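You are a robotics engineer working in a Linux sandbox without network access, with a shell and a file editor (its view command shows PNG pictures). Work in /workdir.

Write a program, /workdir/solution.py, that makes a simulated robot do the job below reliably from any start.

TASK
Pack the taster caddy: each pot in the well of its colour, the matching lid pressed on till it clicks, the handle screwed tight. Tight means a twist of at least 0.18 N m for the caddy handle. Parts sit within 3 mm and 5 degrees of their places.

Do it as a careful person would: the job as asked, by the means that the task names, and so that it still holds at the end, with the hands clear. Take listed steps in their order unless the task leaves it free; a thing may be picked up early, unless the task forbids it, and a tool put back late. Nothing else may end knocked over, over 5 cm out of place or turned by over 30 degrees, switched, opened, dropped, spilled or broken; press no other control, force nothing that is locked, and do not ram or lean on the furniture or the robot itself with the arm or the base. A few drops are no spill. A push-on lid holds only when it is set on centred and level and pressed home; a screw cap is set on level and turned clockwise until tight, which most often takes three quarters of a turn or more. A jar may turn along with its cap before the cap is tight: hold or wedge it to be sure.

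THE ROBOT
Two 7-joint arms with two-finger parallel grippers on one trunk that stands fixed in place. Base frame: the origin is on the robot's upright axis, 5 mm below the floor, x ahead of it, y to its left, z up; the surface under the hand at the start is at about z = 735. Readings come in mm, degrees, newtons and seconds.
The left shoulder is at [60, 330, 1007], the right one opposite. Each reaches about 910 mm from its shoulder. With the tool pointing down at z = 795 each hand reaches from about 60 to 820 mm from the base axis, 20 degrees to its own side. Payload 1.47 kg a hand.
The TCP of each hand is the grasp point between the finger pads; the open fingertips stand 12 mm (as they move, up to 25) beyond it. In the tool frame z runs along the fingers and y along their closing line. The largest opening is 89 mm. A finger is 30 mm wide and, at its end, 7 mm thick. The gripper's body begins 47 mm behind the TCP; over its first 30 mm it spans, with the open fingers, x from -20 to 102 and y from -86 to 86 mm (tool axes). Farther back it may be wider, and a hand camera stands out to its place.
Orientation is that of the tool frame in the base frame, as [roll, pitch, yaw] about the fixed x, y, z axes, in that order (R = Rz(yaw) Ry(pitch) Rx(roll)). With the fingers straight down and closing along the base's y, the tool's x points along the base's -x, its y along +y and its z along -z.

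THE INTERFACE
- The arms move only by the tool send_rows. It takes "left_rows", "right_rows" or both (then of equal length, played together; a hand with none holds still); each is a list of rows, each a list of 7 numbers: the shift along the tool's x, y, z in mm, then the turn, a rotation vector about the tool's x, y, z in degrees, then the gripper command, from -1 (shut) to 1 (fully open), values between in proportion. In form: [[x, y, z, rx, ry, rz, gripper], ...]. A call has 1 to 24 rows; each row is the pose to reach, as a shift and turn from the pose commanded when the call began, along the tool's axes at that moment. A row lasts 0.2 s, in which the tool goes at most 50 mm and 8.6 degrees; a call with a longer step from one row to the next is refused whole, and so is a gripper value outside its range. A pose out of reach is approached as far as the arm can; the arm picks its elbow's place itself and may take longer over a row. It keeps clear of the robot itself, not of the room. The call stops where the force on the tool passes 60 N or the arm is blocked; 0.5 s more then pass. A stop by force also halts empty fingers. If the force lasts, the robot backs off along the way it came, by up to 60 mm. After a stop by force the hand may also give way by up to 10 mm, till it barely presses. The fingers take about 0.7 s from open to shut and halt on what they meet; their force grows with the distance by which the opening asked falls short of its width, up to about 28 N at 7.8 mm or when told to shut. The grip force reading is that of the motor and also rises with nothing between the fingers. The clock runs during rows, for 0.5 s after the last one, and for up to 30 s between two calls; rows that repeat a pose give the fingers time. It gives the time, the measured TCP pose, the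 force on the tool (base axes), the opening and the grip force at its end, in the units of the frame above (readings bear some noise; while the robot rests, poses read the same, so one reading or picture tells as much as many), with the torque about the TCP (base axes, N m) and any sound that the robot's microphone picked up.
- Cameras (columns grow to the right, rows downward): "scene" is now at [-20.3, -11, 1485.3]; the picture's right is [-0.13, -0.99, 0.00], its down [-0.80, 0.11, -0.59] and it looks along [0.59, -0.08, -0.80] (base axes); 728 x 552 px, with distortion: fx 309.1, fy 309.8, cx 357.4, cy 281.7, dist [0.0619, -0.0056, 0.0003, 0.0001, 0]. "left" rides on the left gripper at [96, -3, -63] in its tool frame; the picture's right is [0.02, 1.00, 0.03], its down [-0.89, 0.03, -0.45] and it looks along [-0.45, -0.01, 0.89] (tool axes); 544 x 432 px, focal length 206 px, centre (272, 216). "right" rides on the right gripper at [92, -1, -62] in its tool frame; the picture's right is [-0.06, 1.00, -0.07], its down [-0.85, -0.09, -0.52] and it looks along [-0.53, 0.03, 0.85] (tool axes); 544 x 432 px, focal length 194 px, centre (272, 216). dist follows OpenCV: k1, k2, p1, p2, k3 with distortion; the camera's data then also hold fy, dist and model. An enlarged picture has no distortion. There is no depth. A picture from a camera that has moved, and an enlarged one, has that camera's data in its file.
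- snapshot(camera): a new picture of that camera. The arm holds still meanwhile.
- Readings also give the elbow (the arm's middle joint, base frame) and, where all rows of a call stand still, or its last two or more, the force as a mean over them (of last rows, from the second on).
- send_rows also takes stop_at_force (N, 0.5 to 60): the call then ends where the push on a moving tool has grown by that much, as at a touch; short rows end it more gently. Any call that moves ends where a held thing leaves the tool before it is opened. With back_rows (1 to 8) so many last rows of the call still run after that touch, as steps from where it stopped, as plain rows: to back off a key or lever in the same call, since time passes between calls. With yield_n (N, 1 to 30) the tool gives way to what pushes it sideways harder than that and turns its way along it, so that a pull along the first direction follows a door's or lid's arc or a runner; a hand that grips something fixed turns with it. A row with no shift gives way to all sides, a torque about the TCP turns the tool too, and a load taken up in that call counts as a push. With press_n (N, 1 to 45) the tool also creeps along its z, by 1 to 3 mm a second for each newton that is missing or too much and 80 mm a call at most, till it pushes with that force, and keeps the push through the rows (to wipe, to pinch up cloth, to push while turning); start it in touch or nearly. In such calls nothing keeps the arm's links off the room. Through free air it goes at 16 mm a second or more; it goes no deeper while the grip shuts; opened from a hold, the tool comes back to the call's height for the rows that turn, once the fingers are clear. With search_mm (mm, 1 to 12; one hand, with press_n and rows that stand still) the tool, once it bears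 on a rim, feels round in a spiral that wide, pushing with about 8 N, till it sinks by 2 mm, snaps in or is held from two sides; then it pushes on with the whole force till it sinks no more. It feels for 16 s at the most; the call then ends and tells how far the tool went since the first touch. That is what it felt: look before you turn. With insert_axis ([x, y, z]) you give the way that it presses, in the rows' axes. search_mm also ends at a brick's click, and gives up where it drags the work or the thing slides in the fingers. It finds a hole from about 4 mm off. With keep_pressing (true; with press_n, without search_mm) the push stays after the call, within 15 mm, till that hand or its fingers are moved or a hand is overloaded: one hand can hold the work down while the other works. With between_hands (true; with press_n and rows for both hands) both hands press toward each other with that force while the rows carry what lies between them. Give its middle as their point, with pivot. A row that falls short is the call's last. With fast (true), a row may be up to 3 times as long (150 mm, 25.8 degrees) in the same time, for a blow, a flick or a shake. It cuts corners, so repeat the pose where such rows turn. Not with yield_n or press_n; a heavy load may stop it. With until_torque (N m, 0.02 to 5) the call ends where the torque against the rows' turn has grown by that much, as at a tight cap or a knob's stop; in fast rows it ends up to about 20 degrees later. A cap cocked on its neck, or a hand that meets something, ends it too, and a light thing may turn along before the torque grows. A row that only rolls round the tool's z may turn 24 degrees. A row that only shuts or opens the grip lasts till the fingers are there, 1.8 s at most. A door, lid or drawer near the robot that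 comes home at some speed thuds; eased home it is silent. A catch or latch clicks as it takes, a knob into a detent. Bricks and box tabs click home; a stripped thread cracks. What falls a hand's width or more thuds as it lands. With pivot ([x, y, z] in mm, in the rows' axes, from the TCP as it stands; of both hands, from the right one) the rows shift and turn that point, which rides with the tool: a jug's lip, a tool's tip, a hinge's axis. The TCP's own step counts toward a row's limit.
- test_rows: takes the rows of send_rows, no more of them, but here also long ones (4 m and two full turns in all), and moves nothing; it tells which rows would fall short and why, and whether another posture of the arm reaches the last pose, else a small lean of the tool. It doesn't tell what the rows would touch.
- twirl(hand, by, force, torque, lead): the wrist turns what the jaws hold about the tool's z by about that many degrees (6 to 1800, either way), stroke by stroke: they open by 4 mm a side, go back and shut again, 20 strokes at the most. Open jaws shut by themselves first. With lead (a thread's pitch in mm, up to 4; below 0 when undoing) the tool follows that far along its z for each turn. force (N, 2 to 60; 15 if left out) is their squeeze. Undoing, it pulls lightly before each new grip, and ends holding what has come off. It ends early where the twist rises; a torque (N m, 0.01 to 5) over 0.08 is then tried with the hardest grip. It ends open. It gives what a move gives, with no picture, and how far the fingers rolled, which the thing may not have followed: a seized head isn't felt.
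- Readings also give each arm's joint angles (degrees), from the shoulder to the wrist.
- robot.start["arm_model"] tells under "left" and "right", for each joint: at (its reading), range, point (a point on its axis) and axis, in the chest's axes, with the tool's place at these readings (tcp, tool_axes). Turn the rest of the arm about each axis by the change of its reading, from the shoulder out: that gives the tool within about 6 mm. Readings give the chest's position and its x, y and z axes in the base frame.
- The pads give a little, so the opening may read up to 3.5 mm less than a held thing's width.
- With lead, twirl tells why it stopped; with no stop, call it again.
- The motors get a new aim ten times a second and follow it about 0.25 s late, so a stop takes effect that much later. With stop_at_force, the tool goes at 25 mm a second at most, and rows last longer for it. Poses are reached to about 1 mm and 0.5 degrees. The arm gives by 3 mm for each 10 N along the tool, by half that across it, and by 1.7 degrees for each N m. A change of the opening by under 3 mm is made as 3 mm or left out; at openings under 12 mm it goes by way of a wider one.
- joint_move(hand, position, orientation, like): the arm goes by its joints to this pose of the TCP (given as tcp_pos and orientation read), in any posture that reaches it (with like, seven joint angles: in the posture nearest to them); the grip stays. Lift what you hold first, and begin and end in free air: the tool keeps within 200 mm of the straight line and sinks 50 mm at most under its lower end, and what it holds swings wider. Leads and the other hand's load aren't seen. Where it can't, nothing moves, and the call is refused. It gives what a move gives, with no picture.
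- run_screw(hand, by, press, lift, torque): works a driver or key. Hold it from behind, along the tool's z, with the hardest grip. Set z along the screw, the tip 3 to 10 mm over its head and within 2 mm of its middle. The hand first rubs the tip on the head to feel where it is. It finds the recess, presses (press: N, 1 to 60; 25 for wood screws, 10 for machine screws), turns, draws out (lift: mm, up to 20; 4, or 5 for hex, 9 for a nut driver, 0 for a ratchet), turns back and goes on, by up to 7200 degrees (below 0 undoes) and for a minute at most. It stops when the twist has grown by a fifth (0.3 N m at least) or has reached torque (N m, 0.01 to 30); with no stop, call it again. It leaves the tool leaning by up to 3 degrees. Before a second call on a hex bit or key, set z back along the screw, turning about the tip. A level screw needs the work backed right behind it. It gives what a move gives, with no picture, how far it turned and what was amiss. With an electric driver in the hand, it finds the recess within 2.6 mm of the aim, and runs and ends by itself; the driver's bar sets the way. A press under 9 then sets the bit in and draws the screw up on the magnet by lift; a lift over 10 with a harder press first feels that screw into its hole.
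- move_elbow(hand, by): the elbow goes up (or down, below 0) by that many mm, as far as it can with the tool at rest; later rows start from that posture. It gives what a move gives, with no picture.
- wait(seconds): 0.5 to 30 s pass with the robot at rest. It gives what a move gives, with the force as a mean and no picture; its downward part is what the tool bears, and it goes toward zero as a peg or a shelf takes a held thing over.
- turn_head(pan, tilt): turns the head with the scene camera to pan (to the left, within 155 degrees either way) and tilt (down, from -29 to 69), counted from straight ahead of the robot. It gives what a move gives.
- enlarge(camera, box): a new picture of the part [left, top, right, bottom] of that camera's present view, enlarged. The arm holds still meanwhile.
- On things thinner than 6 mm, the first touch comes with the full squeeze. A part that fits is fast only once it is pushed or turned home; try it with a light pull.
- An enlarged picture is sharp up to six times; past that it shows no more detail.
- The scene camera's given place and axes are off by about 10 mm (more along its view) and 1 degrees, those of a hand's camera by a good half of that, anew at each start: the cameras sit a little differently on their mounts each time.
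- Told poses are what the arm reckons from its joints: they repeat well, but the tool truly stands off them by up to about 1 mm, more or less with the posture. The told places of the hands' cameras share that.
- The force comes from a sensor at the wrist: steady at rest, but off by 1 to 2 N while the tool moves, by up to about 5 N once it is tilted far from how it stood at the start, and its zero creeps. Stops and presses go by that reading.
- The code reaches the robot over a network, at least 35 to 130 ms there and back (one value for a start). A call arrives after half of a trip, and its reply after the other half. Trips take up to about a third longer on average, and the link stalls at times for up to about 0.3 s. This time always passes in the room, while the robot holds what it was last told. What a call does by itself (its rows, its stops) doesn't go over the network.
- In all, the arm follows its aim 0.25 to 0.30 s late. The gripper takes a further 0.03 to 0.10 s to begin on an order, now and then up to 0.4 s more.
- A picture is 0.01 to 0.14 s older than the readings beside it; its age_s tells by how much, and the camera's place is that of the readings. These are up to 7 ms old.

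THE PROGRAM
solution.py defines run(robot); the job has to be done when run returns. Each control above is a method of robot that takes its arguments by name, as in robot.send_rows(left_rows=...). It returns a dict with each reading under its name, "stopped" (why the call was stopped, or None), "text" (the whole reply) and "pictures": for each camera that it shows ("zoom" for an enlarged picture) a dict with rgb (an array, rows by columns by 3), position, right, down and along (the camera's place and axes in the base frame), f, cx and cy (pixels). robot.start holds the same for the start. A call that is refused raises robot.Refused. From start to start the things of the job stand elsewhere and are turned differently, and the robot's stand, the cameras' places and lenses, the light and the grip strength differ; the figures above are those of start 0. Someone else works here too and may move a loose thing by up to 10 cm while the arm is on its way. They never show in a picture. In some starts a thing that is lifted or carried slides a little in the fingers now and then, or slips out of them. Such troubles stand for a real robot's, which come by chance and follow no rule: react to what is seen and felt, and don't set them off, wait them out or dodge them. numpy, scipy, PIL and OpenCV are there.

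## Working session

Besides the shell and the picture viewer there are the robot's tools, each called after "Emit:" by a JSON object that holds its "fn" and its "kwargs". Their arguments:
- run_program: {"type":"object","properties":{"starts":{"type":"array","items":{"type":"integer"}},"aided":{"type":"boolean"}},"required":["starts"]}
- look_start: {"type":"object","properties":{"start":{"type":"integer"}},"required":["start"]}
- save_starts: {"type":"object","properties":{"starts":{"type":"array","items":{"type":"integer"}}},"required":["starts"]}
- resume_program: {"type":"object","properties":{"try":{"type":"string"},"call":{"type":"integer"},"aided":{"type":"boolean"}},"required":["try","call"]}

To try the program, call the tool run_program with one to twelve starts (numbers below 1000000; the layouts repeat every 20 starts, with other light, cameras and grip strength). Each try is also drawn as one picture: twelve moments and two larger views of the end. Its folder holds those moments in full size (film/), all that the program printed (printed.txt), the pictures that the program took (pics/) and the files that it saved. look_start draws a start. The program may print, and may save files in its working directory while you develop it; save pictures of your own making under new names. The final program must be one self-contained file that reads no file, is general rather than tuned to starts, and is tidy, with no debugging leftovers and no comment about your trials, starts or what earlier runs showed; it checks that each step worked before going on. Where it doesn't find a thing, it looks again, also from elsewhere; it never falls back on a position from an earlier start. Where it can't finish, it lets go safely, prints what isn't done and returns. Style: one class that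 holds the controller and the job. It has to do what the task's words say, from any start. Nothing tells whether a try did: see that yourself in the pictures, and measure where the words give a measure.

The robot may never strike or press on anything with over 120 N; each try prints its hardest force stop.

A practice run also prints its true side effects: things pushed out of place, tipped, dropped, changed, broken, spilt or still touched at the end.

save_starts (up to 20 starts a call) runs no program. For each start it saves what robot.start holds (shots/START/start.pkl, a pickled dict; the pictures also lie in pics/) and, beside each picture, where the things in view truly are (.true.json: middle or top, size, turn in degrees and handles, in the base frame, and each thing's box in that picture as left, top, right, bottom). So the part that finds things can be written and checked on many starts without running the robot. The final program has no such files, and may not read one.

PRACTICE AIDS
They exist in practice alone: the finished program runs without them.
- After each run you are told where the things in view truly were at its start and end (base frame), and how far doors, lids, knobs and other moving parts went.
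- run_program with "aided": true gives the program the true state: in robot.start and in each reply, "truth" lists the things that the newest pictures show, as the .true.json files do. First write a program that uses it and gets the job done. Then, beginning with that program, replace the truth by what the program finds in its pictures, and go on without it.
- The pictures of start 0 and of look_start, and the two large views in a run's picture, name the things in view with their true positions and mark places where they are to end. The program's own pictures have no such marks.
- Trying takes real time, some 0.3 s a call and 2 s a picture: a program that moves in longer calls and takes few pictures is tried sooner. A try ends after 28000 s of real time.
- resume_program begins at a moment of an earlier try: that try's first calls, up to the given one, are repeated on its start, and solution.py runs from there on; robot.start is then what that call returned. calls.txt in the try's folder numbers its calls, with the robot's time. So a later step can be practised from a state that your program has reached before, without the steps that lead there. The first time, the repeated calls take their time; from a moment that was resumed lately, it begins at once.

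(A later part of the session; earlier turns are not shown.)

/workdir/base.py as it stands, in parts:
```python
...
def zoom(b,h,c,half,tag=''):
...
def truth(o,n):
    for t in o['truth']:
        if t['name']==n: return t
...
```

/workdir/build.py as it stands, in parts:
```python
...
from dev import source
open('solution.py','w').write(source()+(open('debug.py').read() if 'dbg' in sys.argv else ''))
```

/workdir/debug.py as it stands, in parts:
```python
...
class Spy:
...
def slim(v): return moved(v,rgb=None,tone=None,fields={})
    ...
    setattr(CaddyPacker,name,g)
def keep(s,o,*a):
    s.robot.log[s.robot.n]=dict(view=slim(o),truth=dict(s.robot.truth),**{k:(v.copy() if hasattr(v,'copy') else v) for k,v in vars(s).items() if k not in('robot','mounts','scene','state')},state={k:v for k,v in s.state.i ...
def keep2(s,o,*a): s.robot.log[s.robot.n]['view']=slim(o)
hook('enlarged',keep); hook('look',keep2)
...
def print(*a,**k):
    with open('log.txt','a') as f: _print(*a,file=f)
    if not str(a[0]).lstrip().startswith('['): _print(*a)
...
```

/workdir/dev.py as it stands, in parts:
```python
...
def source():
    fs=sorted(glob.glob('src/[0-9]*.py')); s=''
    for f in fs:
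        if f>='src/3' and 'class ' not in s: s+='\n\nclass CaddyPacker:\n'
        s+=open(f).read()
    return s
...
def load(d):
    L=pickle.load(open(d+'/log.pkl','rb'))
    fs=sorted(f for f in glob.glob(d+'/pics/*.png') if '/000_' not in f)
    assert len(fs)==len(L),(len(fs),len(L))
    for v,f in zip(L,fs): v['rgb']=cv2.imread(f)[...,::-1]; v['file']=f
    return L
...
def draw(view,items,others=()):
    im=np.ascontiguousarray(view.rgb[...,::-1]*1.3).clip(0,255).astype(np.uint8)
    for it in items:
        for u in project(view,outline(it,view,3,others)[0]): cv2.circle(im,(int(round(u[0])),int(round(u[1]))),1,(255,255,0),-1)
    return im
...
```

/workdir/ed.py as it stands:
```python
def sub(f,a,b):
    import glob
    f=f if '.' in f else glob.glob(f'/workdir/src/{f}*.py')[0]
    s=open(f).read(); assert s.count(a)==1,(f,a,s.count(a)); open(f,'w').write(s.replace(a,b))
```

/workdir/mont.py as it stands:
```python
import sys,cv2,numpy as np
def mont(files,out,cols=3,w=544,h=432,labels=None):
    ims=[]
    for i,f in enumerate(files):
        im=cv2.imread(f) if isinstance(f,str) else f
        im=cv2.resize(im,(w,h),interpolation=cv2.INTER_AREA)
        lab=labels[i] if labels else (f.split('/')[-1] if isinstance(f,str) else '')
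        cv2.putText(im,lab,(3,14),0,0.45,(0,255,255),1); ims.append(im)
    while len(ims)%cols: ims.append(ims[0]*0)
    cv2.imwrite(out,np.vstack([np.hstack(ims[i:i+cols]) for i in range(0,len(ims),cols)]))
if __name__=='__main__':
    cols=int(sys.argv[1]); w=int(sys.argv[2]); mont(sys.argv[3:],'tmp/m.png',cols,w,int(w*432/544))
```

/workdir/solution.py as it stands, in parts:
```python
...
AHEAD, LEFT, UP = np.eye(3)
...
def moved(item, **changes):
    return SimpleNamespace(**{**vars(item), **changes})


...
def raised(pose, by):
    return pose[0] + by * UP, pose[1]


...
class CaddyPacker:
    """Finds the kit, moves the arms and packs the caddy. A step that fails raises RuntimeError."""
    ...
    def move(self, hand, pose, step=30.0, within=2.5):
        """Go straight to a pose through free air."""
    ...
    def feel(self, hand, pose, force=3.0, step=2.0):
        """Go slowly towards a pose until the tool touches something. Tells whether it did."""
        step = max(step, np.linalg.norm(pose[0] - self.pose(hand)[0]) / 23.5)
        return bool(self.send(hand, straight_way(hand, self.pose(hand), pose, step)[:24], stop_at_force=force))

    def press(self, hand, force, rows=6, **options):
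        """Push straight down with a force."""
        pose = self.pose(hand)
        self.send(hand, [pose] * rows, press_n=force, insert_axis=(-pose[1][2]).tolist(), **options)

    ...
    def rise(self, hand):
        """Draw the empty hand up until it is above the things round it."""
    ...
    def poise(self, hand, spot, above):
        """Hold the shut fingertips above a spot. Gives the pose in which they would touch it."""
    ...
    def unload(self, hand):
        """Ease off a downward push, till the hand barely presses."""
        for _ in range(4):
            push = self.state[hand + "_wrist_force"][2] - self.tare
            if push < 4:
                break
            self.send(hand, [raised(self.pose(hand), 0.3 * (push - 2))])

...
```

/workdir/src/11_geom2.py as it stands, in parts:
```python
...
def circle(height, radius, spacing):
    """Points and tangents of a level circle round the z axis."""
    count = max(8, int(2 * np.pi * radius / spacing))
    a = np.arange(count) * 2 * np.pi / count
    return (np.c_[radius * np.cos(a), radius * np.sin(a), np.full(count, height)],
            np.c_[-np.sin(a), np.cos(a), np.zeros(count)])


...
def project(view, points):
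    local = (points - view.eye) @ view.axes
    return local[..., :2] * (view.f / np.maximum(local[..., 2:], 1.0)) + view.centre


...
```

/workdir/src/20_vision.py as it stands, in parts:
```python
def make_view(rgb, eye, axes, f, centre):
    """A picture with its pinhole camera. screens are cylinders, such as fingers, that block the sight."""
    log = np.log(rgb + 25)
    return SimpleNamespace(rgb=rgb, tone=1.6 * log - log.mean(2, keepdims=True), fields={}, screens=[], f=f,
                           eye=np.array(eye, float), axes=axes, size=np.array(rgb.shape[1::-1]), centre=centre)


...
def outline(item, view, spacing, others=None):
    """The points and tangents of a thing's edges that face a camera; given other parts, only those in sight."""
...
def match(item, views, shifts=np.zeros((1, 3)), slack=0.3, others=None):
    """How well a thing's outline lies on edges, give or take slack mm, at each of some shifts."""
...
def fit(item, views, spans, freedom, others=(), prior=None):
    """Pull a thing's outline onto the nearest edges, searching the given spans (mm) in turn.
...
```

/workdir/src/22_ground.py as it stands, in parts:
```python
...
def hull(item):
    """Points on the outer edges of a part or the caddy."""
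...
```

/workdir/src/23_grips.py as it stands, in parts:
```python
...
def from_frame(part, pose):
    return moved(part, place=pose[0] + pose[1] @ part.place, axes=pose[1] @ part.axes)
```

```bash
cd /workdir; cut -c1-230 runs/015_start11/log.txt | sed -n 30,200p
```

```text
[123] t201 recognise: 1 orange pot [ 516.  -316.   763.7] tilt 0.0 sc 0.71 r 1.22 ERR [-0.   0.   0.7] T0
[126] t203 recognise: 2 orange pot [ 515.9 -315.9  763.8] tilt 0.0 sc 0.71 r 1.23 ERR [-0.1  0.1  0.8] T0
[129] t209 pick_up: orange pot right tilt 0 h 11.5 open 68 merit 25.9 margin 10.9 ease 19,20 w 52.0/52.2
[133] t216 check_hold: orange pot [389.5 -11.4 840. ] tilt 0.4 sc 0.46 r 1.23 ERR [-0.5  0.6  1. ] T1 d [ 0.1 -0.   0. ] [ 0. -0.  0.]
[133] t216 follow_caddy: True caddy [445.8 -55.  753.2] tilt 0.0 sc 0.75 r 0.00 ERR [ 0.8 -0.  -0.1] T0 yaw 7.8
[138] t221 check_hold: orange pot [389.3 -12.5 787.8] tilt 0.6 sc 0.48 r 1.23 ERR [0.3 0.5 0.8] T0 d [ 0.3 -0.2  0. ] [ 0. -0.  0.]
[138] t221 follow_caddy: True caddy [445.6 -55.1 753.2] tilt 0.0 sc 0.76 r 0.00 ERR [ 0.6 -0.1 -0.1] T0 yaw 7.8
     [141] send_rows {'stop_at_force': 3.0} p[389.0, -12.4, 788.1] F[-0.2, 0.3, 0.3] T[-0.07, -0.01, 0.01] w52.0 q7 50.5 stopped in row 22 (right hand): the force on the tool change  
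     [142] send_rows {'press_n': 8} p[389.5, -11.4, 788.0] F[-1.4, -0.9, 8.2] T[-0.31, 0.15, -0.02] w52.0 q7 50.8   
[148] t245 recognise: 1 cream lid [477.1 114.1 742.6] tilt 0.0 sc 0.71 r 0.88 ERR [-0.9  1.1  2.6] T0
[152] t249 recognise: 2 cream lid [477.2 114.  742.2] tilt 0.0 sc 0.67 r 0.81 ERR [-0.8  1.   2.2] T0
[156] t257 pick_up: cream lid right tilt 0 h -5.0 open 75 merit 20.8 margin 2.3 ease 31,20 w 58.8/59.0
[160] t263 check_hold: cream lid [ 402.9 -109.9  817.2] tilt 0.3 sc 0.39 r 0.81 ERR [-0.1  2.1  2.2] T0 d [ 1.2 -0.2  0. ] [ 0. -0. -0.]
[160] t263 follow_caddy: True caddy [445.5 -54.8 753.2] tilt 0.0 sc 0.78 r 0.00 ERR [ 0.5  0.2 -0.1] T0 yaw 7.8
     [166] send_rows {'stop_at_force': 3.0} p[402.3, -113.4, 813.1] F[-0.3, 0.4, -0.2] T[-0.02, -0.03, 0.0] w58.8 q7 -51.3 stopped in row 13 (right hand): the force on the tool change  
     [167] send_rows {'press_n': 14} p[404.8, -111.3, 811.3] F[-2.6, -0.4, 13.0] T[-0.03, 0.13, -0.01] w58.8 q7 -51.4   
     [177] send_rows {'stop_at_force': 3.0} p[402.6, -111.4, 824.0] F[-0.1, 0.0, 0.5] T[-0.01, -0.01, 0.0] w14.4 q7 -57.2 stopped in row 9 (right hand): the force on the tool changed  
     [178] send_rows {'press_n': 25} p[405.4, -109.5, 821.8] F[-4.3, -3.0, 22.3] T[-0.15, 0.18, 0.0] w14.8 q7 -57.5  ['heard: snap'] 
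[186] t300 recognise: 1 green lid [ 425.9 -375.7  740.8] tilt 0.0 sc 0.81 r 1.01 ERR [-0.1  0.3  0.8] T0
[190] t305 recognise: 2 green lid [ 425.9 -375.5  741.1] tilt 0.0 sc 0.80 r 0.99 ERR [-0.1  0.5  1.1] T0
[193] t312 pick_up: green lid right tilt 0 h -5.0 open 75 merit 19.4 margin 2.3 ease 9,26 w 58.4/59.0
[197] t319 check_hold: green lid [503.  -97.1 817.3] tilt 0.5 sc 0.60 r 0.99 ERR [-0.   0.9  1.3] T1 d [0.7 0.2 0. ] [-0.  0. -0.]
[197] t319 follow_caddy: True caddy [447.5 -53.7 753.2] tilt 0.0 sc 0.74 r 0.00 ERR [ 0.5  0.3 -0.1] T0 yaw 8.2
     [200] send_rows {'stop_at_force': 3.0} p[505.3, -96.8, 816.0] F[0.1, 0.1, 0.0] T[-0.01, 0.01, -0.01] w58.4 q7 -74.8 stopped in row 11 (right hand): the force on the tool change  
     [201] send_rows {'press_n': 14} p[505.8, -96.7, 810.0] F[-4.2, -1.2, 13.8] T[-0.11, 0.11, -0.02] w58.4 q7 -74.6   
     [205] send_rows {} p[504.3, -97.4, 809.1] F[-0.1, 0.2, 0.1] T[-0.02, -0.02, 0.0] w74.4 q7 -74.0  ['heard: snap'] 
[212] t346 recognise: 1 orange lid [ 479.6 -215.   742.5] tilt 0.0 sc 0.81 r 1.01 ERR [0.6 0.  2.5] T0
[212] t346 recognise: 1 handle [ 422.9 -252.   747.5] tilt 89.3 sc 0.53 r 0.98 ERR [-0.1  2.  -3.5] T89
[216] t352 recognise: 2 orange lid [ 479.5 -214.5  741.4] tilt 0.0 sc 0.80 r 1.02 ERR [0.5 0.5 1.4] T0
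[216] t352 recognise: 1 handle [ 422.8 -251.9  747.2] tilt 89.5 sc 0.53 r 0.99 ERR [-0.2  2.1 -3.8] T89
[220] t360 pick_up: orange lid left tilt 0 h -5.0 open 75 merit 21.2 margin 2.3 ease 28,24 w 59.2/59.0
[224] t366 check_hold: orange lid [390.4 -11.6 826.9] tilt 0.1 sc 0.73 r 1.02 ERR [-0.6 -0.6  1.9] T0 d [ 0.7 -0.   0. ] [-0. -0. -0.]
[224] t366 follow_caddy: True caddy [447.8 -54.3 753.2] tilt 0.0 sc 0.66 r 0.00 ERR [ 0.8 -0.3 -0.1] T0 yaw 7.9
[232] t373 check_hold: orange lid [391.4 -11.1 806.2] tilt 0.1 sc 0.71 r 1.02 ERR [-0.6 -0.1  2.2] T0 d [ 0.3 -0.1  0. ] [0. 0. 0.]
[232] t373 follow_caddy: True caddy [447.7 -54.4 753.2] tilt 0.0 sc 0.63 r 0.00 ERR [ 0.7 -0.4 -0.1] T0 yaw 7.8
     [239] send_rows {'stop_at_force': 3.0} p[391.8, -11.2, 810.5] F[0.9, -0.1, 0.8] T[0.02, 0.15, -0.01] w59.2 q7 -109.5 stopped in row 17 (left hand): the force on the tool changed  
     [240] send_rows {'press_n': 14} p[392.9, -12.8, 810.2] F[-1.5, 1.5, 12.5] T[0.1, 0.26, 0.0] w59.2 q7 -109.4   
     [250] send_rows {'stop_at_force': 3.0} p[391.6, -11.9, 824.1] F[1.0, -0.1, 0.5] T[0.03, 0.18, 0.0] w13.6 q7 -103.4 stopped in row 11 (left hand): the force on the tool changed  
     [251] send_rows {'press_n': 25} p[392.8, -13.9, 822.2] F[-4.1, 4.9, 22.2] T[0.17, 0.4, -0.01] w10.4 q7 -103.6  ['heard: snap'] 
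     [255] send_rows {} p[392.0, -12.0, 846.9] F[1.3, -0.4, -0.2] T[0.05, 0.2, 0.0] w14.4 q7 -103.6 stopped in row 2 (left hand): the held thing left the tool;   
[259] t412 recognise: 1 red lid [350.2 153.  741.4] tilt 0.0 sc 0.82 r 1.03 ERR [-0.8  1.   1.4] T0
[262] t416 recognise: 2 red lid [350.2 153.1 741.7] tilt 0.0 sc 0.82 r 1.04 ERR [-0.8  1.1  1.7] T0
[266] t424 pick_up: red lid right tilt 0 h -5.0 open 75 merit 21.4 margin 2.3 ease 26,30 w 58.4/59.0
[270] t430 check_hold: red lid [490.1   2.8 819.4] tilt 0.1 sc 0.60 r 1.04 ERR [-0.9  1.8  2.4] T0 d [ 0.9 -0.2  0. ] [-0. -0. -0.]
[270] t430 follow_caddy: True caddy [448.1 -55.1 753.2] tilt 0.0 sc 0.75 r 0.00 ERR [-0.9 -0.1 -0.1] T0 yaw 8.2
     [277] send_rows {'stop_at_force': 3.0} p[490.7, 0.5, 817.0] F[0.0, 0.7, 0.7] T[-0.02, -0.03, 0.0] w58.4 q7 -72.9 stopped in row 8 (right hand): the force on the tool changed  
     [278] send_rows {'press_n': 14} p[492.3, 1.6, 810.0] F[-3.3, -1.5, 13.6] T[-0.2, 0.12, 0.01] w58.4 q7 -72.9   
     [288] send_rows {'stop_at_force': 3.0} p[491.5, 2.1, 824.1] F[0.0, 0.2, 0.7] T[-0.05, 0.0, 0.0] w14.0 q7 -66.8 stopped in row 11 (right hand): the force on the tool change  
     [289] send_rows {'press_n': 25} p[493.5, 3.9, 822.2] F[-4.7, -2.9, 23.3] T[-0.2, 0.31, 0.0] w14.4 q7 -66.7  ['heard: snap'] 
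[297] t462 recognise: 1 handle [ 423.5 -254.2  749.2] tilt 88.3 sc 0.59 r 1.09 ERR [ 0.5 -0.2 -1.8] T89
[303] t470 recognise: 2 handle [ 423.5 -254.2  749. ] tilt 88.3 sc 0.52 r 0.85 ERR [ 0.5 -0.2 -2. ] T89
[306] t476 pick_up: handle right tilt -40 h -12.5 open 48 merit 26.6 margin 12.2 ease 14,35 w 19.6/19.8
[310] t485 check_hold: handle [489.  185.  874.2] tilt 0.1 sc 0.56 r 0.85 ERR [ 0.  -0.   0.2] T1 d [ 0.6  0.1 -0.4] [-0.  0.  0.]
     [313] send_rows {'stop_at_force': 3.0} p[472.6, 187.8, 795.9] F[0.0, 0.2, -0.7] T[-0.02, -0.14, -0.03] w19.6 q7 -64.7 stopped in row 12 (right hand): the force on the tool change  
[320] t502 recognise: 1 handle [487.4 185.2 790.4] tilt 0.0 sc 0.48 r 0.90 ERR [0.4 0.2 1.4] T0
[324] t505 recognise: 2 handle [487.3 185.3 790.1] tilt 0.0 sc 0.48 r 0.87 ERR [0.3 0.3 1.1] T0
[327] t511 pick_up: handle right tilt 0 h 41.8 open 63 merit 28.9 margin 42.0 ease 30,32 w 35.2/35.1
[331] t518 check_hold: handle [448.2 -54.5 871.8] tilt 0.2 sc 0.44 r 0.87 ERR [0.2 0.5 0.8] T0 d [ 0.6 -0.3  0. ] [ 0. -0. -0.]
[331] t518 follow_caddy: True caddy [449.  -54.7 753.2] tilt 0.0 sc 0.80 r 0.00 ERR [-0.   0.3 -0.1] T0 yaw 8.2
[334] t521 check_hold: handle [449.7 -54.4 829.2] tilt 0.3 sc 0.41 r 0.87 ERR [0.7 1.6 1.2] T1 d [ 0.7 -0.   0.1] [ 0. -0. -0.]
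[334] t521 follow_caddy: True caddy [448.9 -54.4 753.2] tilt 0.0 sc 0.79 r 0.00 ERR [-0.1  0.6 -0.1] T0 yaw 8.2
     [336] send_rows {'stop_at_force': 3.0} p[448.4, -55.1, 863.9] F[-0.1, 0.2, 0.1] T[-0.11, 0.01, -0.01] w35.2 q7 -13.0 stopped in row 13 (right hand): the force on the tool change  
     [337] send_rows {'press_n': 8} p[448.6, -55.0, 863.9] F[-3.2, -2.0, 7.8] T[-0.17, 0.09, 0.0] w35.2 q7 -13.1   
     [340] twirl {'hand': 'right', 'by': 720, 'force': 25, 'lead': 1.5, 'torque': 0.12} p[448.2, -55.1, 861.6] F[0.0, 0.2, -0.2] T[-0.05, -0.02, -0.01] w51.6 q7 -10.5   720.0
     [341] twirl {'hand': 'right', 'by': 720, 'force': 25, 'lead': 1.5, 'torque': 0.12} p[448.2, -55.1, 859.9] F[0.0, 0.4, -0.5] T[-0.06, 0.0, -0.01] w51.6 q7 -8.2   720.0
     [342] twirl {'hand': 'right', 'by': 720, 'force': 25, 'lead': 1.5, 'torque': 0.12} p[446.8, -56.2, 859.0] F[0.0, 0.3, -0.3] T[-0.05, -0.03, -0.02] w51.6 q7 26.0 the twist at the wrist rose to the torque asked for  264.0
     [345] send_rows {'press_n': 12} p[447.0, -56.1, 859.0] F[-5.0, -3.8, 11.6] T[-0.07, 0.12, 0.17] w35.2 q7 27.9   
     [346] send_rows {'press_n': 12} p[447.0, -56.1, 858.9] F[-5.1, -3.5, 11.5] T[-0.04, 0.11, 0.18] w35.2 q7 30.2   
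     [347] send_rows {'press_n': 12} p[447.0, -56.0, 858.9] F[-4.8, -3.1, 11.5] T[-0.08, 0.15, 0.17] w35.2 q7 32.8   
     [348] send_rows {'press_n': 12} p[447.1, -55.9, 858.8] F[-5.9, -4.3, 13.5] T[0.12, 0.16, 0.26] w35.2 q7 34.9   
     [349] send_rows {'press_n': 12} p[447.9, -55.8, 858.5] F[-2.8, -1.7, 11.9] T[-0.01, 0.14, 0.34] w35.2 q7 37.0   
The caddy is packed.
cpu 63
```

View /workdir/runs/015_start11/film.png

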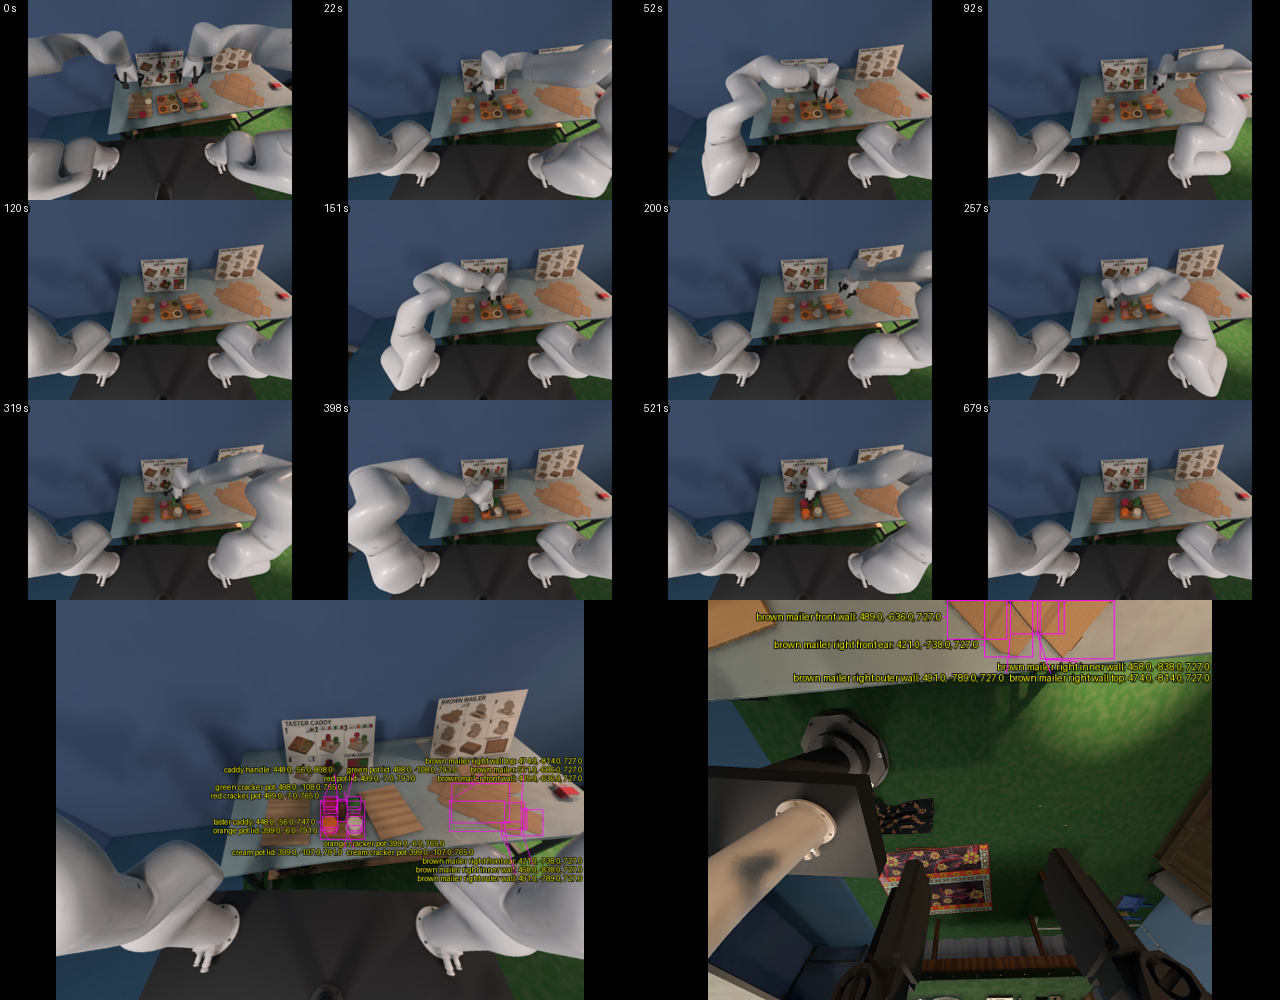

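```bash
cd /workdir && cut -c1-200 runs/015_start10/log.txt | grep -v "recognise\|follow" | sed -n 22,200p; python3 - <<'E'
import pickle
for r in ('11','10'):
    L=pickle.load(open(f'runs/015_start{r}/log.pkl','rb'))
    t=L[max(L)]['truth']
    for n,v in t.items():
        if 'pot' in n or 'taster' in n: print(v)
E
```

```text
     [141] send_rows {'stop_at_force': 3.0} p[545.8, 64.7, 783.9] F[0.0, -0.5, 0.5] T[0.04, 0.0, 0.0] w50.2 q7 -14.1 stopped in row 22 (left hand): the force on the tool changed  
     [142] send_rows {'press_n': 8} p[546.6, 64.4, 783.7] F[-0.6, 0.8, 8.3] T[0.06, 0.23, -0.03] w50.2 q7 -14.3   
[158] t252 pick_up: red lid right tilt 0 h -4.8 open 73 merit 20.8 margin 2.2 ease 25,21 w 57.1/57.2
[162] t258 check_hold: red lid [543.2 161.4 814.1] tilt 0.1 sc 0.62 r 0.98 ERR [-0.8  0.4  0.1] T1 d [ 0.9 -0.7 -0. ] [ 0. -0. -0.]
     [168] send_rows {'stop_at_force': 3.0} p[544.9, 161.6, 805.3] F[-0.4, -1.1, 1.4] T[0.14, -0.04, 0.0] w57.1 q7 -87.0 stopped in row 17 (right hand): the force on the tool change  
     [169] send_rows {'press_n': 14} p[545.5, 162.1, 803.8] F[-4.7, -4.0, 13.6] T[-0.13, 0.32, 0.0] w57.1 q7 -87.1  ['heard: snap'] 
[187] t301 pick_up: green lid left tilt 0 h -4.8 open 73 merit 21.3 margin 2.2 ease 31,30 w 57.1/57.2
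[191] t307 check_hold: green lid [546.5  63.  813.7] tilt 0.3 sc 0.52 r 0.95 ERR [ 0.5 -1.   0.7] T0 d [ 0.5  0.4 -0. ] [-0. -0.  0.]
     [195] send_rows {'stop_at_force': 3.0} p[545.5, 64.7, 810.9] F[0.3, -0.3, 0.6] T[0.06, -0.01, 0.01] w57.1 q7 -10.5 stopped in row 10 (left hand): the force on the tool changed  
     [196] send_rows {'press_n': 14} p[546.6, 63.4, 803.5] F[-3.1, 1.5, 13.6] T[0.15, 0.13, 0.05] w57.1 q7 -10.4  ['heard: snap'] 
[210] t335 pick_up: cream lid left tilt 0 h -4.8 open 73 merit 21.0 margin 2.2 ease 41,23 w 56.4/57.2
[214] t341 check_hold: cream lid [451.3  62.4 812.9] tilt 0.2 sc 0.52 r 0.74 ERR [1.3 0.4 1.9] T0 d [ 1.1 -0.1  0. ] [-0. -0.  0.]
     [221] send_rows {'stop_at_force': 3.0} p[447.6, 62.7, 814.7] F[-0.2, -0.2, 0.8] T[0.05, -0.02, 0.02] w56.4 q7 45.1 stopped in row 7 (left hand): the force on the tool changed   
     [222] send_rows {'press_n': 14} p[448.4, 61.8, 806.2] F[-2.4, 2.4, 13.7] T[0.01, 0.18, 0.02] w56.4 q7 44.9   
     [232] send_rows {'stop_at_force': 3.0} p[449.1, 62.8, 819.1] F[0.1, 0.2, 0.6] T[-0.03, 0.01, 0.02] w13.9 q7 49.7 stopped in row 9 (left hand): the force on the tool changed   
     [233] send_rows {'press_n': 25} p[451.6, 62.5, 817.0] F[-4.8, 4.7, 23.7] T[0.19, 0.29, -0.01] w11.6 q7 49.3  ['heard: snap'] 
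     [237] send_rows {} p[449.5, 62.8, 817.8] F[-0.3, 0.0, 0.5] T[0.03, 0.02, 0.02] w13.5 q7 49.7 stopped in row 1 (left hand): the held thing left the tool;   
[248] t385 pick_up: orange lid left tilt 0 h -4.8 open 73 merit 18.2 margin 2.2 ease 6,20 w 57.1/57.2
[252] t391 check_hold: orange lid [446.4 158.3 813.2] tilt 0.1 sc 0.70 r 1.02 ERR [-0.6 -1.7  1.2] T0 d [1.2 0.6 0.1] [-0.  0. -0.]
     [258] send_rows {'stop_at_force': 3.0} p[447.7, 160.5, 811.6] F[0.0, 0.2, -0.2] T[-0.02, 0.0, 0.03] w57.1 q7 -58.3 stopped in row 8 (left hand): the force on the tool changed   
     [259] send_rows {'press_n': 14} p[448.7, 160.4, 805.8] F[-4.4, 0.8, 13.5] T[0.01, 0.15, 0.02] w57.1 q7 -58.2   
     [262] send_rows {} p[447.2, 160.8, 805.0] F[0.1, -0.2, -0.1] T[0.03, 0.01, 0.01] w73.3 q7 -58.2  ['heard: snap'] 
[274] t422 pick_up: handle right tilt 90 h 4.0 open 35 merit 28.6 margin 18.3 ease 36,28 w 18.8/19.2
[278] t426 check_hold: handle [ 615.2 -148.1  766.7] tilt 88.8 sc 0.43 r 0.89 ERR [-0.8 -0.1 -0.3] T89 d [ 0.  -0.7  0.5] [-0.  0. -0.]
     [281] send_rows {'stop_at_force': 3.0} p[617.8, -145.0, 762.6] F[-0.3, -0.6, 1.0] T[0.09, -0.05, 0.0] w18.8 q7 -59.2 stopped in row 12 (right hand): the force on the tool change  
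[297] t457 pick_up: handle left tilt -40 h -12.1 open 47 merit 28.6 margin 12.3 ease 37,30 w 18.8/19.2
     [299] send_rows {} p[610.7, -144.6, 810.7] F[-0.2, 0.1, -1.0] T[-0.02, -0.01, 0.04] w18.8 q7 -93.5  ['left hand out of reach, approached as far as the arm can: row 7 (row 7: the arm is stretched;
     [300] send_rows {} p[609.3, -144.7, 811.1] F[0.0, 0.0, -0.5] T[0.01, 0.0, 0.01] w18.8 q7 -94.4  ['left hand out of reach, approached as far as the arm can: row 1 (row 1: the arm is stretched; sho
[303] t466 check_hold: handle [ 615.9 -148.2  805. ] tilt 0.2 sc 0.48 r 0.89 ERR [-0.1 -0.2 -1. ] T0 d [ 0.8 -0.1 -0.5] [-0.  0.  0.]
     [306] send_rows {'stop_at_force': 3.0} p[601.0, -151.5, 790.6] F[0.3, -0.4, 0.9] T[0.01, 0.09, 0.07] w18.8 q7 -88.2 stopped in row 12 (left hand): the force on the tool changed  
[319] t492 pick_up: handle right tilt 0 h 40.5 open 62 merit 28.9 margin 39.1 ease 37,44 w 32.7/34.0
[323] t499 check_hold: handle [493.1 113.9 860.5] tilt 0.9 sc 0.43 r 0.91 ERR [-1.9  1.9 -3.5] T0 d [-3.3 -0.4  5. ] [-0.2  1.   0. ]
[331] t505 check_hold: handle [497.4 112.9 822.9] tilt 0.1 sc 0.43 r 0.91 ERR [-2.6  1.9 -4.1] T1 d [ 0.  -0.4 -0. ] [-0.  0. -0.]
     [334] send_rows {'stop_at_force': 3.0} p[499.3, 110.5, 863.2] F[-1.1, 0.3, -0.5] T[0.12, 0.07, 0.0] w32.7 q7 72.0 stopped in row 12 (right hand): the force on the tool change  
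     [335] send_rows {'press_n': 8} p[498.7, 111.5, 856.4] F[-5.7, -2.5, 8.3] T[-0.06, -0.01, -0.01] w33.3 q7 72.4   
     [338] twirl {'hand': 'right', 'by': 720, 'force': 25, 'lead': 1.5, 'torque': 0.12} p[496.3, 111.8, 857.1] F[-0.3, -0.1, 0.5] T[0.0, -0.04, 0.0] w48.8 q7 70.5   720.0
     [339] twirl {'hand': 'right', 'by': 720, 'force': 25, 'lead': 1.5, 'torque': 0.12} p[494.9, 110.7, 857.7] F[-0.6, -0.6, 0.3] T[0.08, -0.07, 0.0] w48.8 q7 69.7   720.0
     [340] twirl {'hand': 'right', 'by': 720, 'force': 25, 'lead': 1.5, 'torque': 0.12} p[494.9, 111.2, 857.4] F[-0.5, -0.3, 0.4] T[0.03, -0.06, 0.0] w48.8 q7 67.8 the twist at the wrist rose to the t
     [343] send_rows {'press_n': 12} p[494.9, 111.5, 857.4] F[-5.6, -5.5, 12.8] T[-0.14, 0.07, 0.11] w33.3 q7 69.9   
     [344] send_rows {'press_n': 12} p[494.9, 111.5, 857.4] F[-4.5, -5.2, 11.2] T[-0.17, 0.03, 0.61] w33.3 q7 71.5   
The caddy is packed.
cpu 61
{'name': 'taster caddy', 'centre': [449.0, -55.0, 747.0], 'size': [177.0, 177.0, 42.0], 'yaw': -82.0, 'tilt': 0, 'foot_top_z': [726.0, 767.0]}
{'name': 'red cracker pot', 'centre': [492.0, 1.0, 765.0], 'size': [52.0, 52.0, 58.0], 'yaw': -96.0, 'tilt': 0, 'foot_top_z': [736.0, 795.0]}
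{'name': 'green cracker pot', 'centre': [506.0, -98.0, 765.0], 'size': [52.0, 52.0, 58.0], 'yaw': -175.0, 'tilt': 0, 'foot_top_z': [736.0, 795.0]}
{'name': 'orange cracker pot', 'centre': [393.0, -13.0, 765.0], 'size': [52.0, 52.0, 58.0], 'yaw': 177.0, 'tilt': 0, 'foot_top_z': [736.0, 795.0]}
{'name': 'cream cracker pot', 'centre': [408.0, -112.0, 765.0], 'size': [52.0, 52.0, 58.0], 'yaw': -74.0, 'tilt': 0, 'foot_top_z': [736.0, 795.0]}
{'name': 'red pot lid', 'centre': [492.0, 1.0, 791.0], 'size': [59.0, 59.0, 13.0], 'yaw': -152.0, 'tilt': 0, 'foot_top_z': [785.0, 798.0]}
{'name': 'green pot lid', 'centre': [506.0, -98.0, 793.0], 'size': [59.0, 59.0, 13.0], 'yaw': 120.0, 'tilt': 0, 'foot_top_z': [786.0, 799.0]}
{'name': 'orange pot lid', 'centre': [393.0, -13.0, 791.0], 'size': [59.0, 59.0, 13.0], 'yaw': 44.0, 'tilt': 0, 'foot_top_z': [785.0, 798.0]}
{'name': 'cream pot lid', 'centre': [408.0, -112.0, 791.0], 'size': [59.0, 59.0, 13.0], 'yaw': -11.0, 'tilt': 0, 'foot_top_z': [785.0, 798.0]}
{'name': 'taster caddy', 'centre': [497.0, 112.0, 743.0], 'size': [172.0, 172.0, 40.0], 'yaw': -89.0, 'tilt': 0, 'foot_top_z': [723.0, 763.0]}
{'name': 'red cracker pot', 'centre': [545.0, 161.0, 761.0], 'size': [51.0, 51.0, 57.0], 'yaw': 121.0, 'tilt': 0, 'foot_top_z': [733.0, 790.0]}
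{'name': 'green cracker pot', 'centre': [546.0, 64.0, 761.0], 'size': [51.0, 51.0, 57.0], 'yaw': -106.0, 'tilt': 0, 'foot_top_z': [733.0, 790.0]}
{'name': 'orange cracker pot', 'centre': [448.0, 161.0, 761.0], 'size': [51.0, 51.0, 57.0], 'yaw': -110.0, 'tilt': 0, 'foot_top_z': [733.0, 790.0]}
{'name': 'cream cracker pot', 'centre': [448.0, 62.0, 761.0], 'size': [51.0, 51.0, 57.0], 'yaw': -173.0, 'tilt': 0, 'foot_top_z': [733.0, 790.0]}
{'name': 'red pot lid', 'centre': [545.0, 161.0, 787.0], 'size': [58.0, 58.0, 12.0], 'yaw': -32.0, 'tilt': 0, 'foot_top_z': [781.0, 793.0]}
{'name': 'green pot lid', 'centre': [546.0, 64.0, 787.0], 'size': [58.0, 58.0, 12.0], 'yaw': -54.0, 'tilt': 0, 'foot_top_z': [781.0, 793.0]}
{'name': 'orange pot lid', 'centre': [448.0, 161.0, 788.0], 'size': [58.0, 58.0, 12.0], 'yaw': -77.0, 'tilt': 0, 'foot_top_z': [782.0, 794.0]}
{'name': 'cream pot lid', 'centre': [448.0, 62.0, 787.0], 'size': [58.0, 58.0, 12.0], 'yaw': -113.0, 'tilt': 0, 'foot_top_z': [781.0, 793.0]}
```

```bash
cd /workdir && cat > res.py <<'E'
"""res.py RUN CALL [codefile]: solution.py that restores the packer's state (as of the last picture at or before CALL) and runs the code (default: s.run())."""
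import sys,pickle,base64,zlib
from dev import *
run_,call=sys.argv[1],int(sys.argv[2]); L=pickle.load(open(run_+'/log.pkl','rb'))
k=max(n for n in L if isinstance(n,int) and n<=call); d=dict(L[k])
if 'mounts' in L: d['mounts'],d['scene']=L['mounts'],L['scene']
else:
    r=SimpleNamespace(start=pickle.load(open(f"shots/{run_.split('start')[1]}/start.pkl",'rb')))
    d['mounts']={h:moved(v,rgb=None,tone=None) for h,v in CaddyPacker(r).mounts.items()}; d['scene']=None
for x in('view','state','view_screens','_last','_before'): d.pop(x,None)
code=open(sys.argv[3]).read() if len(sys.argv)>3 else 's.run()\n'
open('solution.py','w').write(source()+open('debug.py').read()+f'''
import base64,zlib
def run(robot):
    r=Spy(robot); r.n={call}; s=CaddyPacker.__new__(CaddyPacker); vars(s).update(pickle.loads(zlib.decompress(base64.b64decode({base64.b64encode(zlib.compress(pickle.dumps(d)))!r}))))
    s.robot=r; r.truth=s.truth; s.state=r.wait(seconds=0.5)
    def T(*names):
        t={{x['name']:x for x in r.snapshot(camera=names[0])['truth']}}
        print('   truth',*[(n,t[n]['centre'],t[n]['yaw'],t[n]['tilt'],t[n]['foot_top_z']) for n in t if any(k in n for k in names[1:])])
    try:
'''+''.join('        '+l+'\n' for l in code.splitlines())+'''    except Exception: print(traceback.format_exc())
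    pickle.dump(r.log,open('log.pkl','wb'))
''')
print('state from call',k)
E
python3 - <<'E'
from ed import sub
sub('debug.py',"def keep(s,o,*a):\n","def keep(s,o,*a):\n    s.robot.log.update(mounts={h:slim(v) for h,v in s.mounts.items()},scene=s.scene and slim(s.scene))\n")
sub('debug.py',"('robot','mounts','scene','state')","('robot','mounts','scene','state','truth','_last','_before')")
sub('debug.py',"; s._last=(s.robot.n,o)","")
E
cat > tmp/x.py <<'E'
h='right'; s.held=None
lid=s.parts['green lid']
pose=s.poise(h,lid.place+6*lid.scale*UP,12)
T(h,'lid')
s.feel(h,raised(pose,-5),step=1.0)
for f in (10,18,25,35,45):
    s.press(h,f)
s.tare=0; s.unload(h); s.move(h,raised(pose,8)); s.feel(h,raised(pose,-5),step=1.0)
s.rise(h); T(h,'lid','taster')
E
python3 res.py runs/015_start11 212 tmp/x.py; sed -n 195,214p runs/015_start11/calls.txt | cut -c1-200
```

```text
state from call 212
195 317.5 s send_rows
196 318.6 s wait
197 318.7 s enlarge
198 319.9 s send_rows
199 320.7 s send_rows
200 323.6 s send_rows
201 325.4 s send_rows
202 326.2 s send_rows
203 327.1 s send_rows
204 327.9 s send_rows
205 329.0 s send_rows
206 330.2 s send_rows
207 337.9 s joint_move
208 338.9 s joint_move
209 342.8 s joint_move
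210 344.5 s joint_move
211 345.6 s wait
212 345.7 s enlarge
213 349.6 s joint_move
214 350.7 s send_rows
```

Emit:
{"fn": "resume_program", "kwargs": {"try": "runs/015_start11", "call": 212, "aided": true}}

```text
start 11: the program ran to its end; ended at 383 s after 23 calls; force stops 0; side effects: none; picture: runs/016_start11/film.png
truly, at the start (base frame, mm): taster caddy middle [445.0, -55.0, 747.0], turned -82.0 degrees; red cracker pot middle [644.0, -296.0, 763.0], turned -133.0 degrees; green cracker pot middle [568.0, 156.0, 763.0], turned -151.0 degrees; orange cracker pot middle [516.0, -316.0, 763.0], turned 129.0 degrees; cream cracker pot middle [498.0, 269.0, 763.0], turned -28.0 degrees; red pot lid middle [351.0, 152.0, 740.0], turned -129.0 degrees; green pot lid middle [426.0, -376.0, 740.0], turned 86.0 degrees; orange pot lid middle [479.0, -215.0, 740.0], turned 32.0 degrees; cream pot lid middle [478.0, 113.0, 740.0], turned 1.0 degrees; caddy handle middle [425.0, -254.0, 751.0], turned 91.0 degrees; caddy parts board middle [459.0, 179.0, 730.0], turned -87.0 degrees; caddy parts board middle [506.0, -270.0, 730.0], turned -73.0 degrees; caddy leaflet middle [769.0, -5.0, 858.0], turned -85.0 degrees
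truly, at the end (base frame, mm): taster caddy middle [448.0, -54.0, 747.0], turned -82.0 degrees; red cracker pot middle [491.0, 3.0, 765.0], turned -96.0 degrees; green cracker pot middle [504.0, -97.0, 765.0], turned -176.0 degrees; orange cracker pot middle [392.0, -12.0, 765.0], turned 176.0 degrees; cream cracker pot middle [408.0, -112.0, 765.0], turned -74.0 degrees; red pot lid middle [351.0, 152.0, 740.0], turned -129.0 degrees; green pot lid middle [505.0, -98.0, 793.0], turned 120.0 degrees; orange pot lid middle [479.0, -215.0, 740.0], turned 32.0 degrees; cream pot lid middle [408.0, -112.0, 791.0], turned -11.0 degrees; caddy handle middle [423.0, -254.0, 751.0], turned 171.0 degrees; caddy parts board middle [506.0, -270.0, 730.0], turned -73.0 degrees; caddy leaflet middle [769.0, -5.0, 858.0], turned -85.0 degrees; caddy parts board middle [459.0, 179.0, 730.0], turned -87.0 degrees
truly, parts that move: brown mailer right front ear turns from 90 (shut) to 0 (open) degrees: -0 at the start, -0 to -0 on the way, -0 at the end; brown mailer front wall turns from 90 (shut) to 0 (open) degrees: 0 at the start, 0 to 0 on the way, 0 at the end; brown mailer right inner wall turns from 90 (shut) to 0 (open) degrees: 0 at the start, 0 to 0 on the way, 0 at the end; brown mailer right wall top turns from 90 (shut) to 0 (open) degrees: 0 at the start, 0 to 0 on the way, 0 at the end; brown mailer right outer wall turns from 90 (shut) to 0 (open) degrees: 0 at the start, 0 to 0 on the way, 0 at the end; brown mailer left front ear turns from 90 (shut) to 0 (open) degrees: -0 at the start, -0 to -0 on the way, -0 at the end; brown mailer left inner wall turns from 90 (shut) to 0 (open) degrees: 0 at the start, 0 to 0 on the way, 0 at the end; brown mailer left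 wall top turns from 90 (shut) to 0 (open) degrees: 0 at the start, 0 to 0 on the way, 0 at the end
   truth ('red pot lid', [351.0, 152.0, 740.0], -129.0, 0, [734.0, 746.0]) ('green pot lid', [505.0, -98.0, 793.0], 120.0, 0, [786.0, 799.0]) ('orange pot lid', [479.0, -215.0, 740.0], 32.0, 0, [734.0, 746.0]) ('cream pot lid', [407.0, -112.0, 791.0], -11.0, 0, [785.0, 798.0])
   truth ('taster caddy', [448.0, -54.0, 747.0], -82.0, 0, [726.0, 767.0]) ('red pot lid', [351.0, 152.0, 740.0], -129.0, 0, [734.0, 746.0]) ('green pot lid', [505.0, -98.0, 793.0], 120.0, 0, [786.0, 799.0]) ('orange pot lid', [479.0, -215.0, 740.0], 32.0, 0, [734.0, 746.0]) ('cream pot lid', [408.0, -112.0, 791.0], -11.0, 0, [785.0, 798.0])
```

```bash
cd /workdir && cut -c1-200 runs/016_start11/log.txt | grep -v truth
```

```text
     [221] send_rows {'stop_at_force': 3.0} p[503.7, -95.8, 824.1] F[-0.3, 0.1, 0.7] T[-0.04, -0.03, -0.01] w14.0 q7 -76.9 stopped in row 14 (right hand): the force on the tool change  
     [222] send_rows {'press_n': 10} p[504.1, -95.3, 823.8] F[-4.6, -1.9, 10.1] T[-0.12, 0.08, -0.04] w14.4 q7 -76.8   
     [223] send_rows {'press_n': 18} p[506.1, -94.3, 823.4] F[-4.9, -2.3, 18.4] T[-0.14, 0.19, -0.02] w12.4 q7 -76.9   
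     [224] send_rows {'press_n': 25} p[506.3, -94.1, 823.3] F[-7.4, -2.7, 24.5] T[-0.16, 0.27, -0.05] w12.4 q7 -76.9   
     [225] send_rows {'press_n': 35} p[506.2, -93.8, 823.3] F[-10.7, -4.9, 34.8] T[-0.25, 0.39, -0.06] w12.4 q7 -76.8   
     [226] send_rows {'press_n': 45} p[506.8, -93.1, 822.9] F[-14.4, -5.8, 44.1] T[-0.36, 0.62, -0.09] w13.2 q7 -76.8   
     [231] send_rows {} p[502.8, -97.2, 827.7] F[0.2, 0.0, -0.2] T[-0.01, 0.03, 0.0] w13.6 q7 -77.0 stopped in row 1 (right hand): the held thing left the tool;  
     [233] send_rows {'stop_at_force': 3.0} p[504.2, -96.0, 824.2] F[0.1, 0.2, 0.7] T[-0.05, -0.01, -0.01] w14.0 q7 -76.9 stopped in row 11 (right hand): the force on the tool change  
```

```bash
cd /workdir && ls -la runs/015_start10 | head -20; ls runs/015_start10/film | head -40; ls runs/015_start10/pics | wc -l; du -sh runs; df -h . | tail -1
python3 - <<'E'
from dev import *
L=pickle.load(open('runs/015_start10/log.pkl','rb'))
print(sorted(L)[-6:], sorted(glob.glob('runs/015_start10/pics/*.png'))[-6:])
E
```

```text
total 635916
drwxr-xr-x  4 agent agent      4096 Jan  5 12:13 .
drwxr-xr-x 29 agent agent      4096 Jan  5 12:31 ..
-rw-r--r--  1 agent agent      7213 Jan  1  1970 calls.txt
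drwxr-xr-x  2 agent agent      4096 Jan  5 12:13 film
-rw-r--r--  1 agent agent   1312369 Jan  1  1970 film.png
-rw-r--r--  1 agent agent 649732476 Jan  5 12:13 log.pkl
-rw-r--r--  1 agent agent     13017 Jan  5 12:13 log.txt
drwxr-xr-x  2 agent agent      4096 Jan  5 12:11 pics
-rw-r--r--  1 agent agent        28 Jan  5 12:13 printed.txt
-rw-r--r--  1 agent agent     75069 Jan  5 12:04 solution.py
00_0s.png
01_19s.png
02_48s.png
03_84s.png
04_106s.png
05_139s.png
06_187s.png
07_235s.png
08_299s.png
09_373s.png
10_486s.png
11_652s.png
112
2.0G	runs
/dev/vda        252G  3.4G   78G   5% /
[293, 303, 312, 316, 323, 331] ['runs/015_start10/pics/333_zoom.png', 'runs/015_start10/pics/344_zoom.png', 'runs/015_start10/pics/353_zoom.png', 'runs/015_start10/pics/358_zoom.png', 'runs/015_start10/pics/365_zoom.png', 'runs/015_start10/pics/373_zoom.png']
```

```bash
cd /workdir && cat >> dev.py <<'E'
class Run:
    """R=Run(dir); R.calls; R.view(n); R.packer(n) (state just before the picture of call n is used); R.L[n]['truth']"""
    def __init__(s,d):
        d=d if '/' in d else sorted(glob.glob(f'runs/{d}'))[-1]
        s.d=d; s.L=pickle.load(open(d+'/log.pkl','rb')); s.calls=sorted(n for n in s.L if isinstance(n,int))
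        s.files=dict(zip(s.calls[::-1],sorted(glob.glob(d+'/pics/*zoom.png'),key=lambda f:-int(f.split('/')[-1].split('_')[0]))))
    def view(s,n):
        v=s.L[n]['view']; w=make_view(cv2.GaussianBlur(cv2.imread(s.files[n])[...,::-1].astype(np.float32),(0,0),0.8),v.eye,v.axes,v.f,v.centre); w.screens=v.screens; return w
    def packer(s,n):
        p=CaddyPacker.__new__(CaddyPacker); vars(p).update(pickle.loads(pickle.dumps(s.L[n]))); p.mounts=s.L.get('mounts'); return p
def tname(c): return {'pot':f'{c.colour} cracker pot','lid':f'{c.colour} pot lid','handle':'caddy handle','caddy':'taster caddy'}[c.kind]
E
python3 - <<'E'
from dev import *
for d in glob.glob('runs/01[35]_*'):
    L=pickle.load(open(d+'/log.pkl','rb'))
    for v in L.values(): v.pop('_last',None)
    pickle.dump(L,open(d+'/log.pkl','wb'))
ims=[]
for r,n in (('015_start10',323),('015_start11',331)):
    R=Run(r); p=R.packer(n); v=R.view(n)
    e=from_frame(p.held,p.pose(p.held.hand)); print(e.place,p.truth['caddy handle'],match(e,[v],others=()))
    st=fit(e,[v],(2,1.5,1,1),(1,1,.15,.1,.1,0)); print(st.place,st.score)
    cv2.imwrite(f'tmp/a{len(ims)}.png',draw(v,[e])); ims.append(f'tmp/a{len(ims)}.png')
E
python3 mont.py 2 800 tmp/a0.png tmp/a1.png; du -sh runs
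```

```text
[495.99 112.17 865.55] {'name': 'caddy handle', 'centre': [495.0, 112.0, 864.0], 'size': [34.0, 34.0, 107.0], 'yaw': -129.0, 'tilt': 0, 'foot_top_z': [810.0, 918.0]} [0.31]
[496.38 112.48 865.51] 0.3232634788335756
[448.05 -55.15 871.83] {'name': 'caddy handle', 'centre': [448.0, -55.0, 871.0], 'size': [35.0, 35.0, 110.0], 'yaw': 164.0, 'tilt': 0, 'foot_top_z': [815.0, 926.0]} [0.37]
[448.18 -54.49 871.8 ] 0.44479956993689906
357M	runs
```

View /workdir/tmp/m.png

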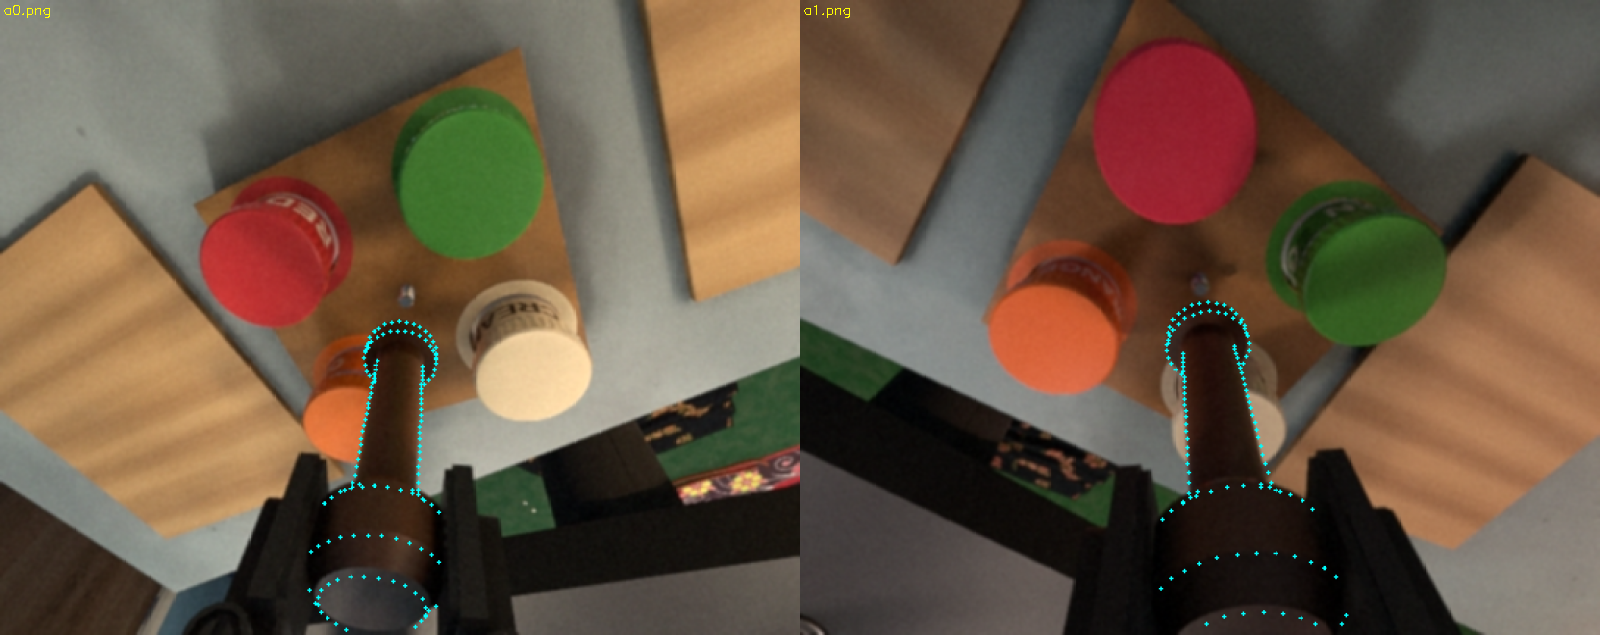

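```bash
cd /workdir && python3 - <<'E'
from dev import *
ims=[]
for r,n in (('015_start10',323),('015_start10',312),('015_start11',310),('015_start11',303)):
    R=Run(r); p=R.packer(n); v=R.view(n)
    e=from_frame(p.held,p.pose(p.held.hand)) if p.held else R.packer(R.calls[R.calls.index(n)+1]).parts['handle']
    u=project(v,hull(e)); lo=np.maximum(u.min(0)-15,0).astype(int); hi=np.minimum(u.max(0)+15,v.size).astype(int)
    k=700/max(hi-lo)
    im=cv2.resize((255*(v.rgb[lo[1]:hi[1],lo[0]:hi[0],::-1]/160)**0.6).clip(0,255).astype(np.uint8),None,fx=k,fy=k,interpolation=cv2.INTER_CUBIC)
    for q in project(v,outline(e,v,4,())[0]): cv2.circle(im,tuple(((q-lo+.5)*k).astype(int).tolist()),1,(255,255,0),-1)
    c=np.zeros((700,700,3),np.uint8); c[:im.shape[0],:im.shape[1]]=im[:700,:700]
    cv2.imwrite(f'tmp/a{len(ims)}.png',c); ims.append(0)
E
python3 mont.py 2 650 tmp/a0.png tmp/a1.png tmp/a2.png tmp/a3.png
```

```text
(no output)
```

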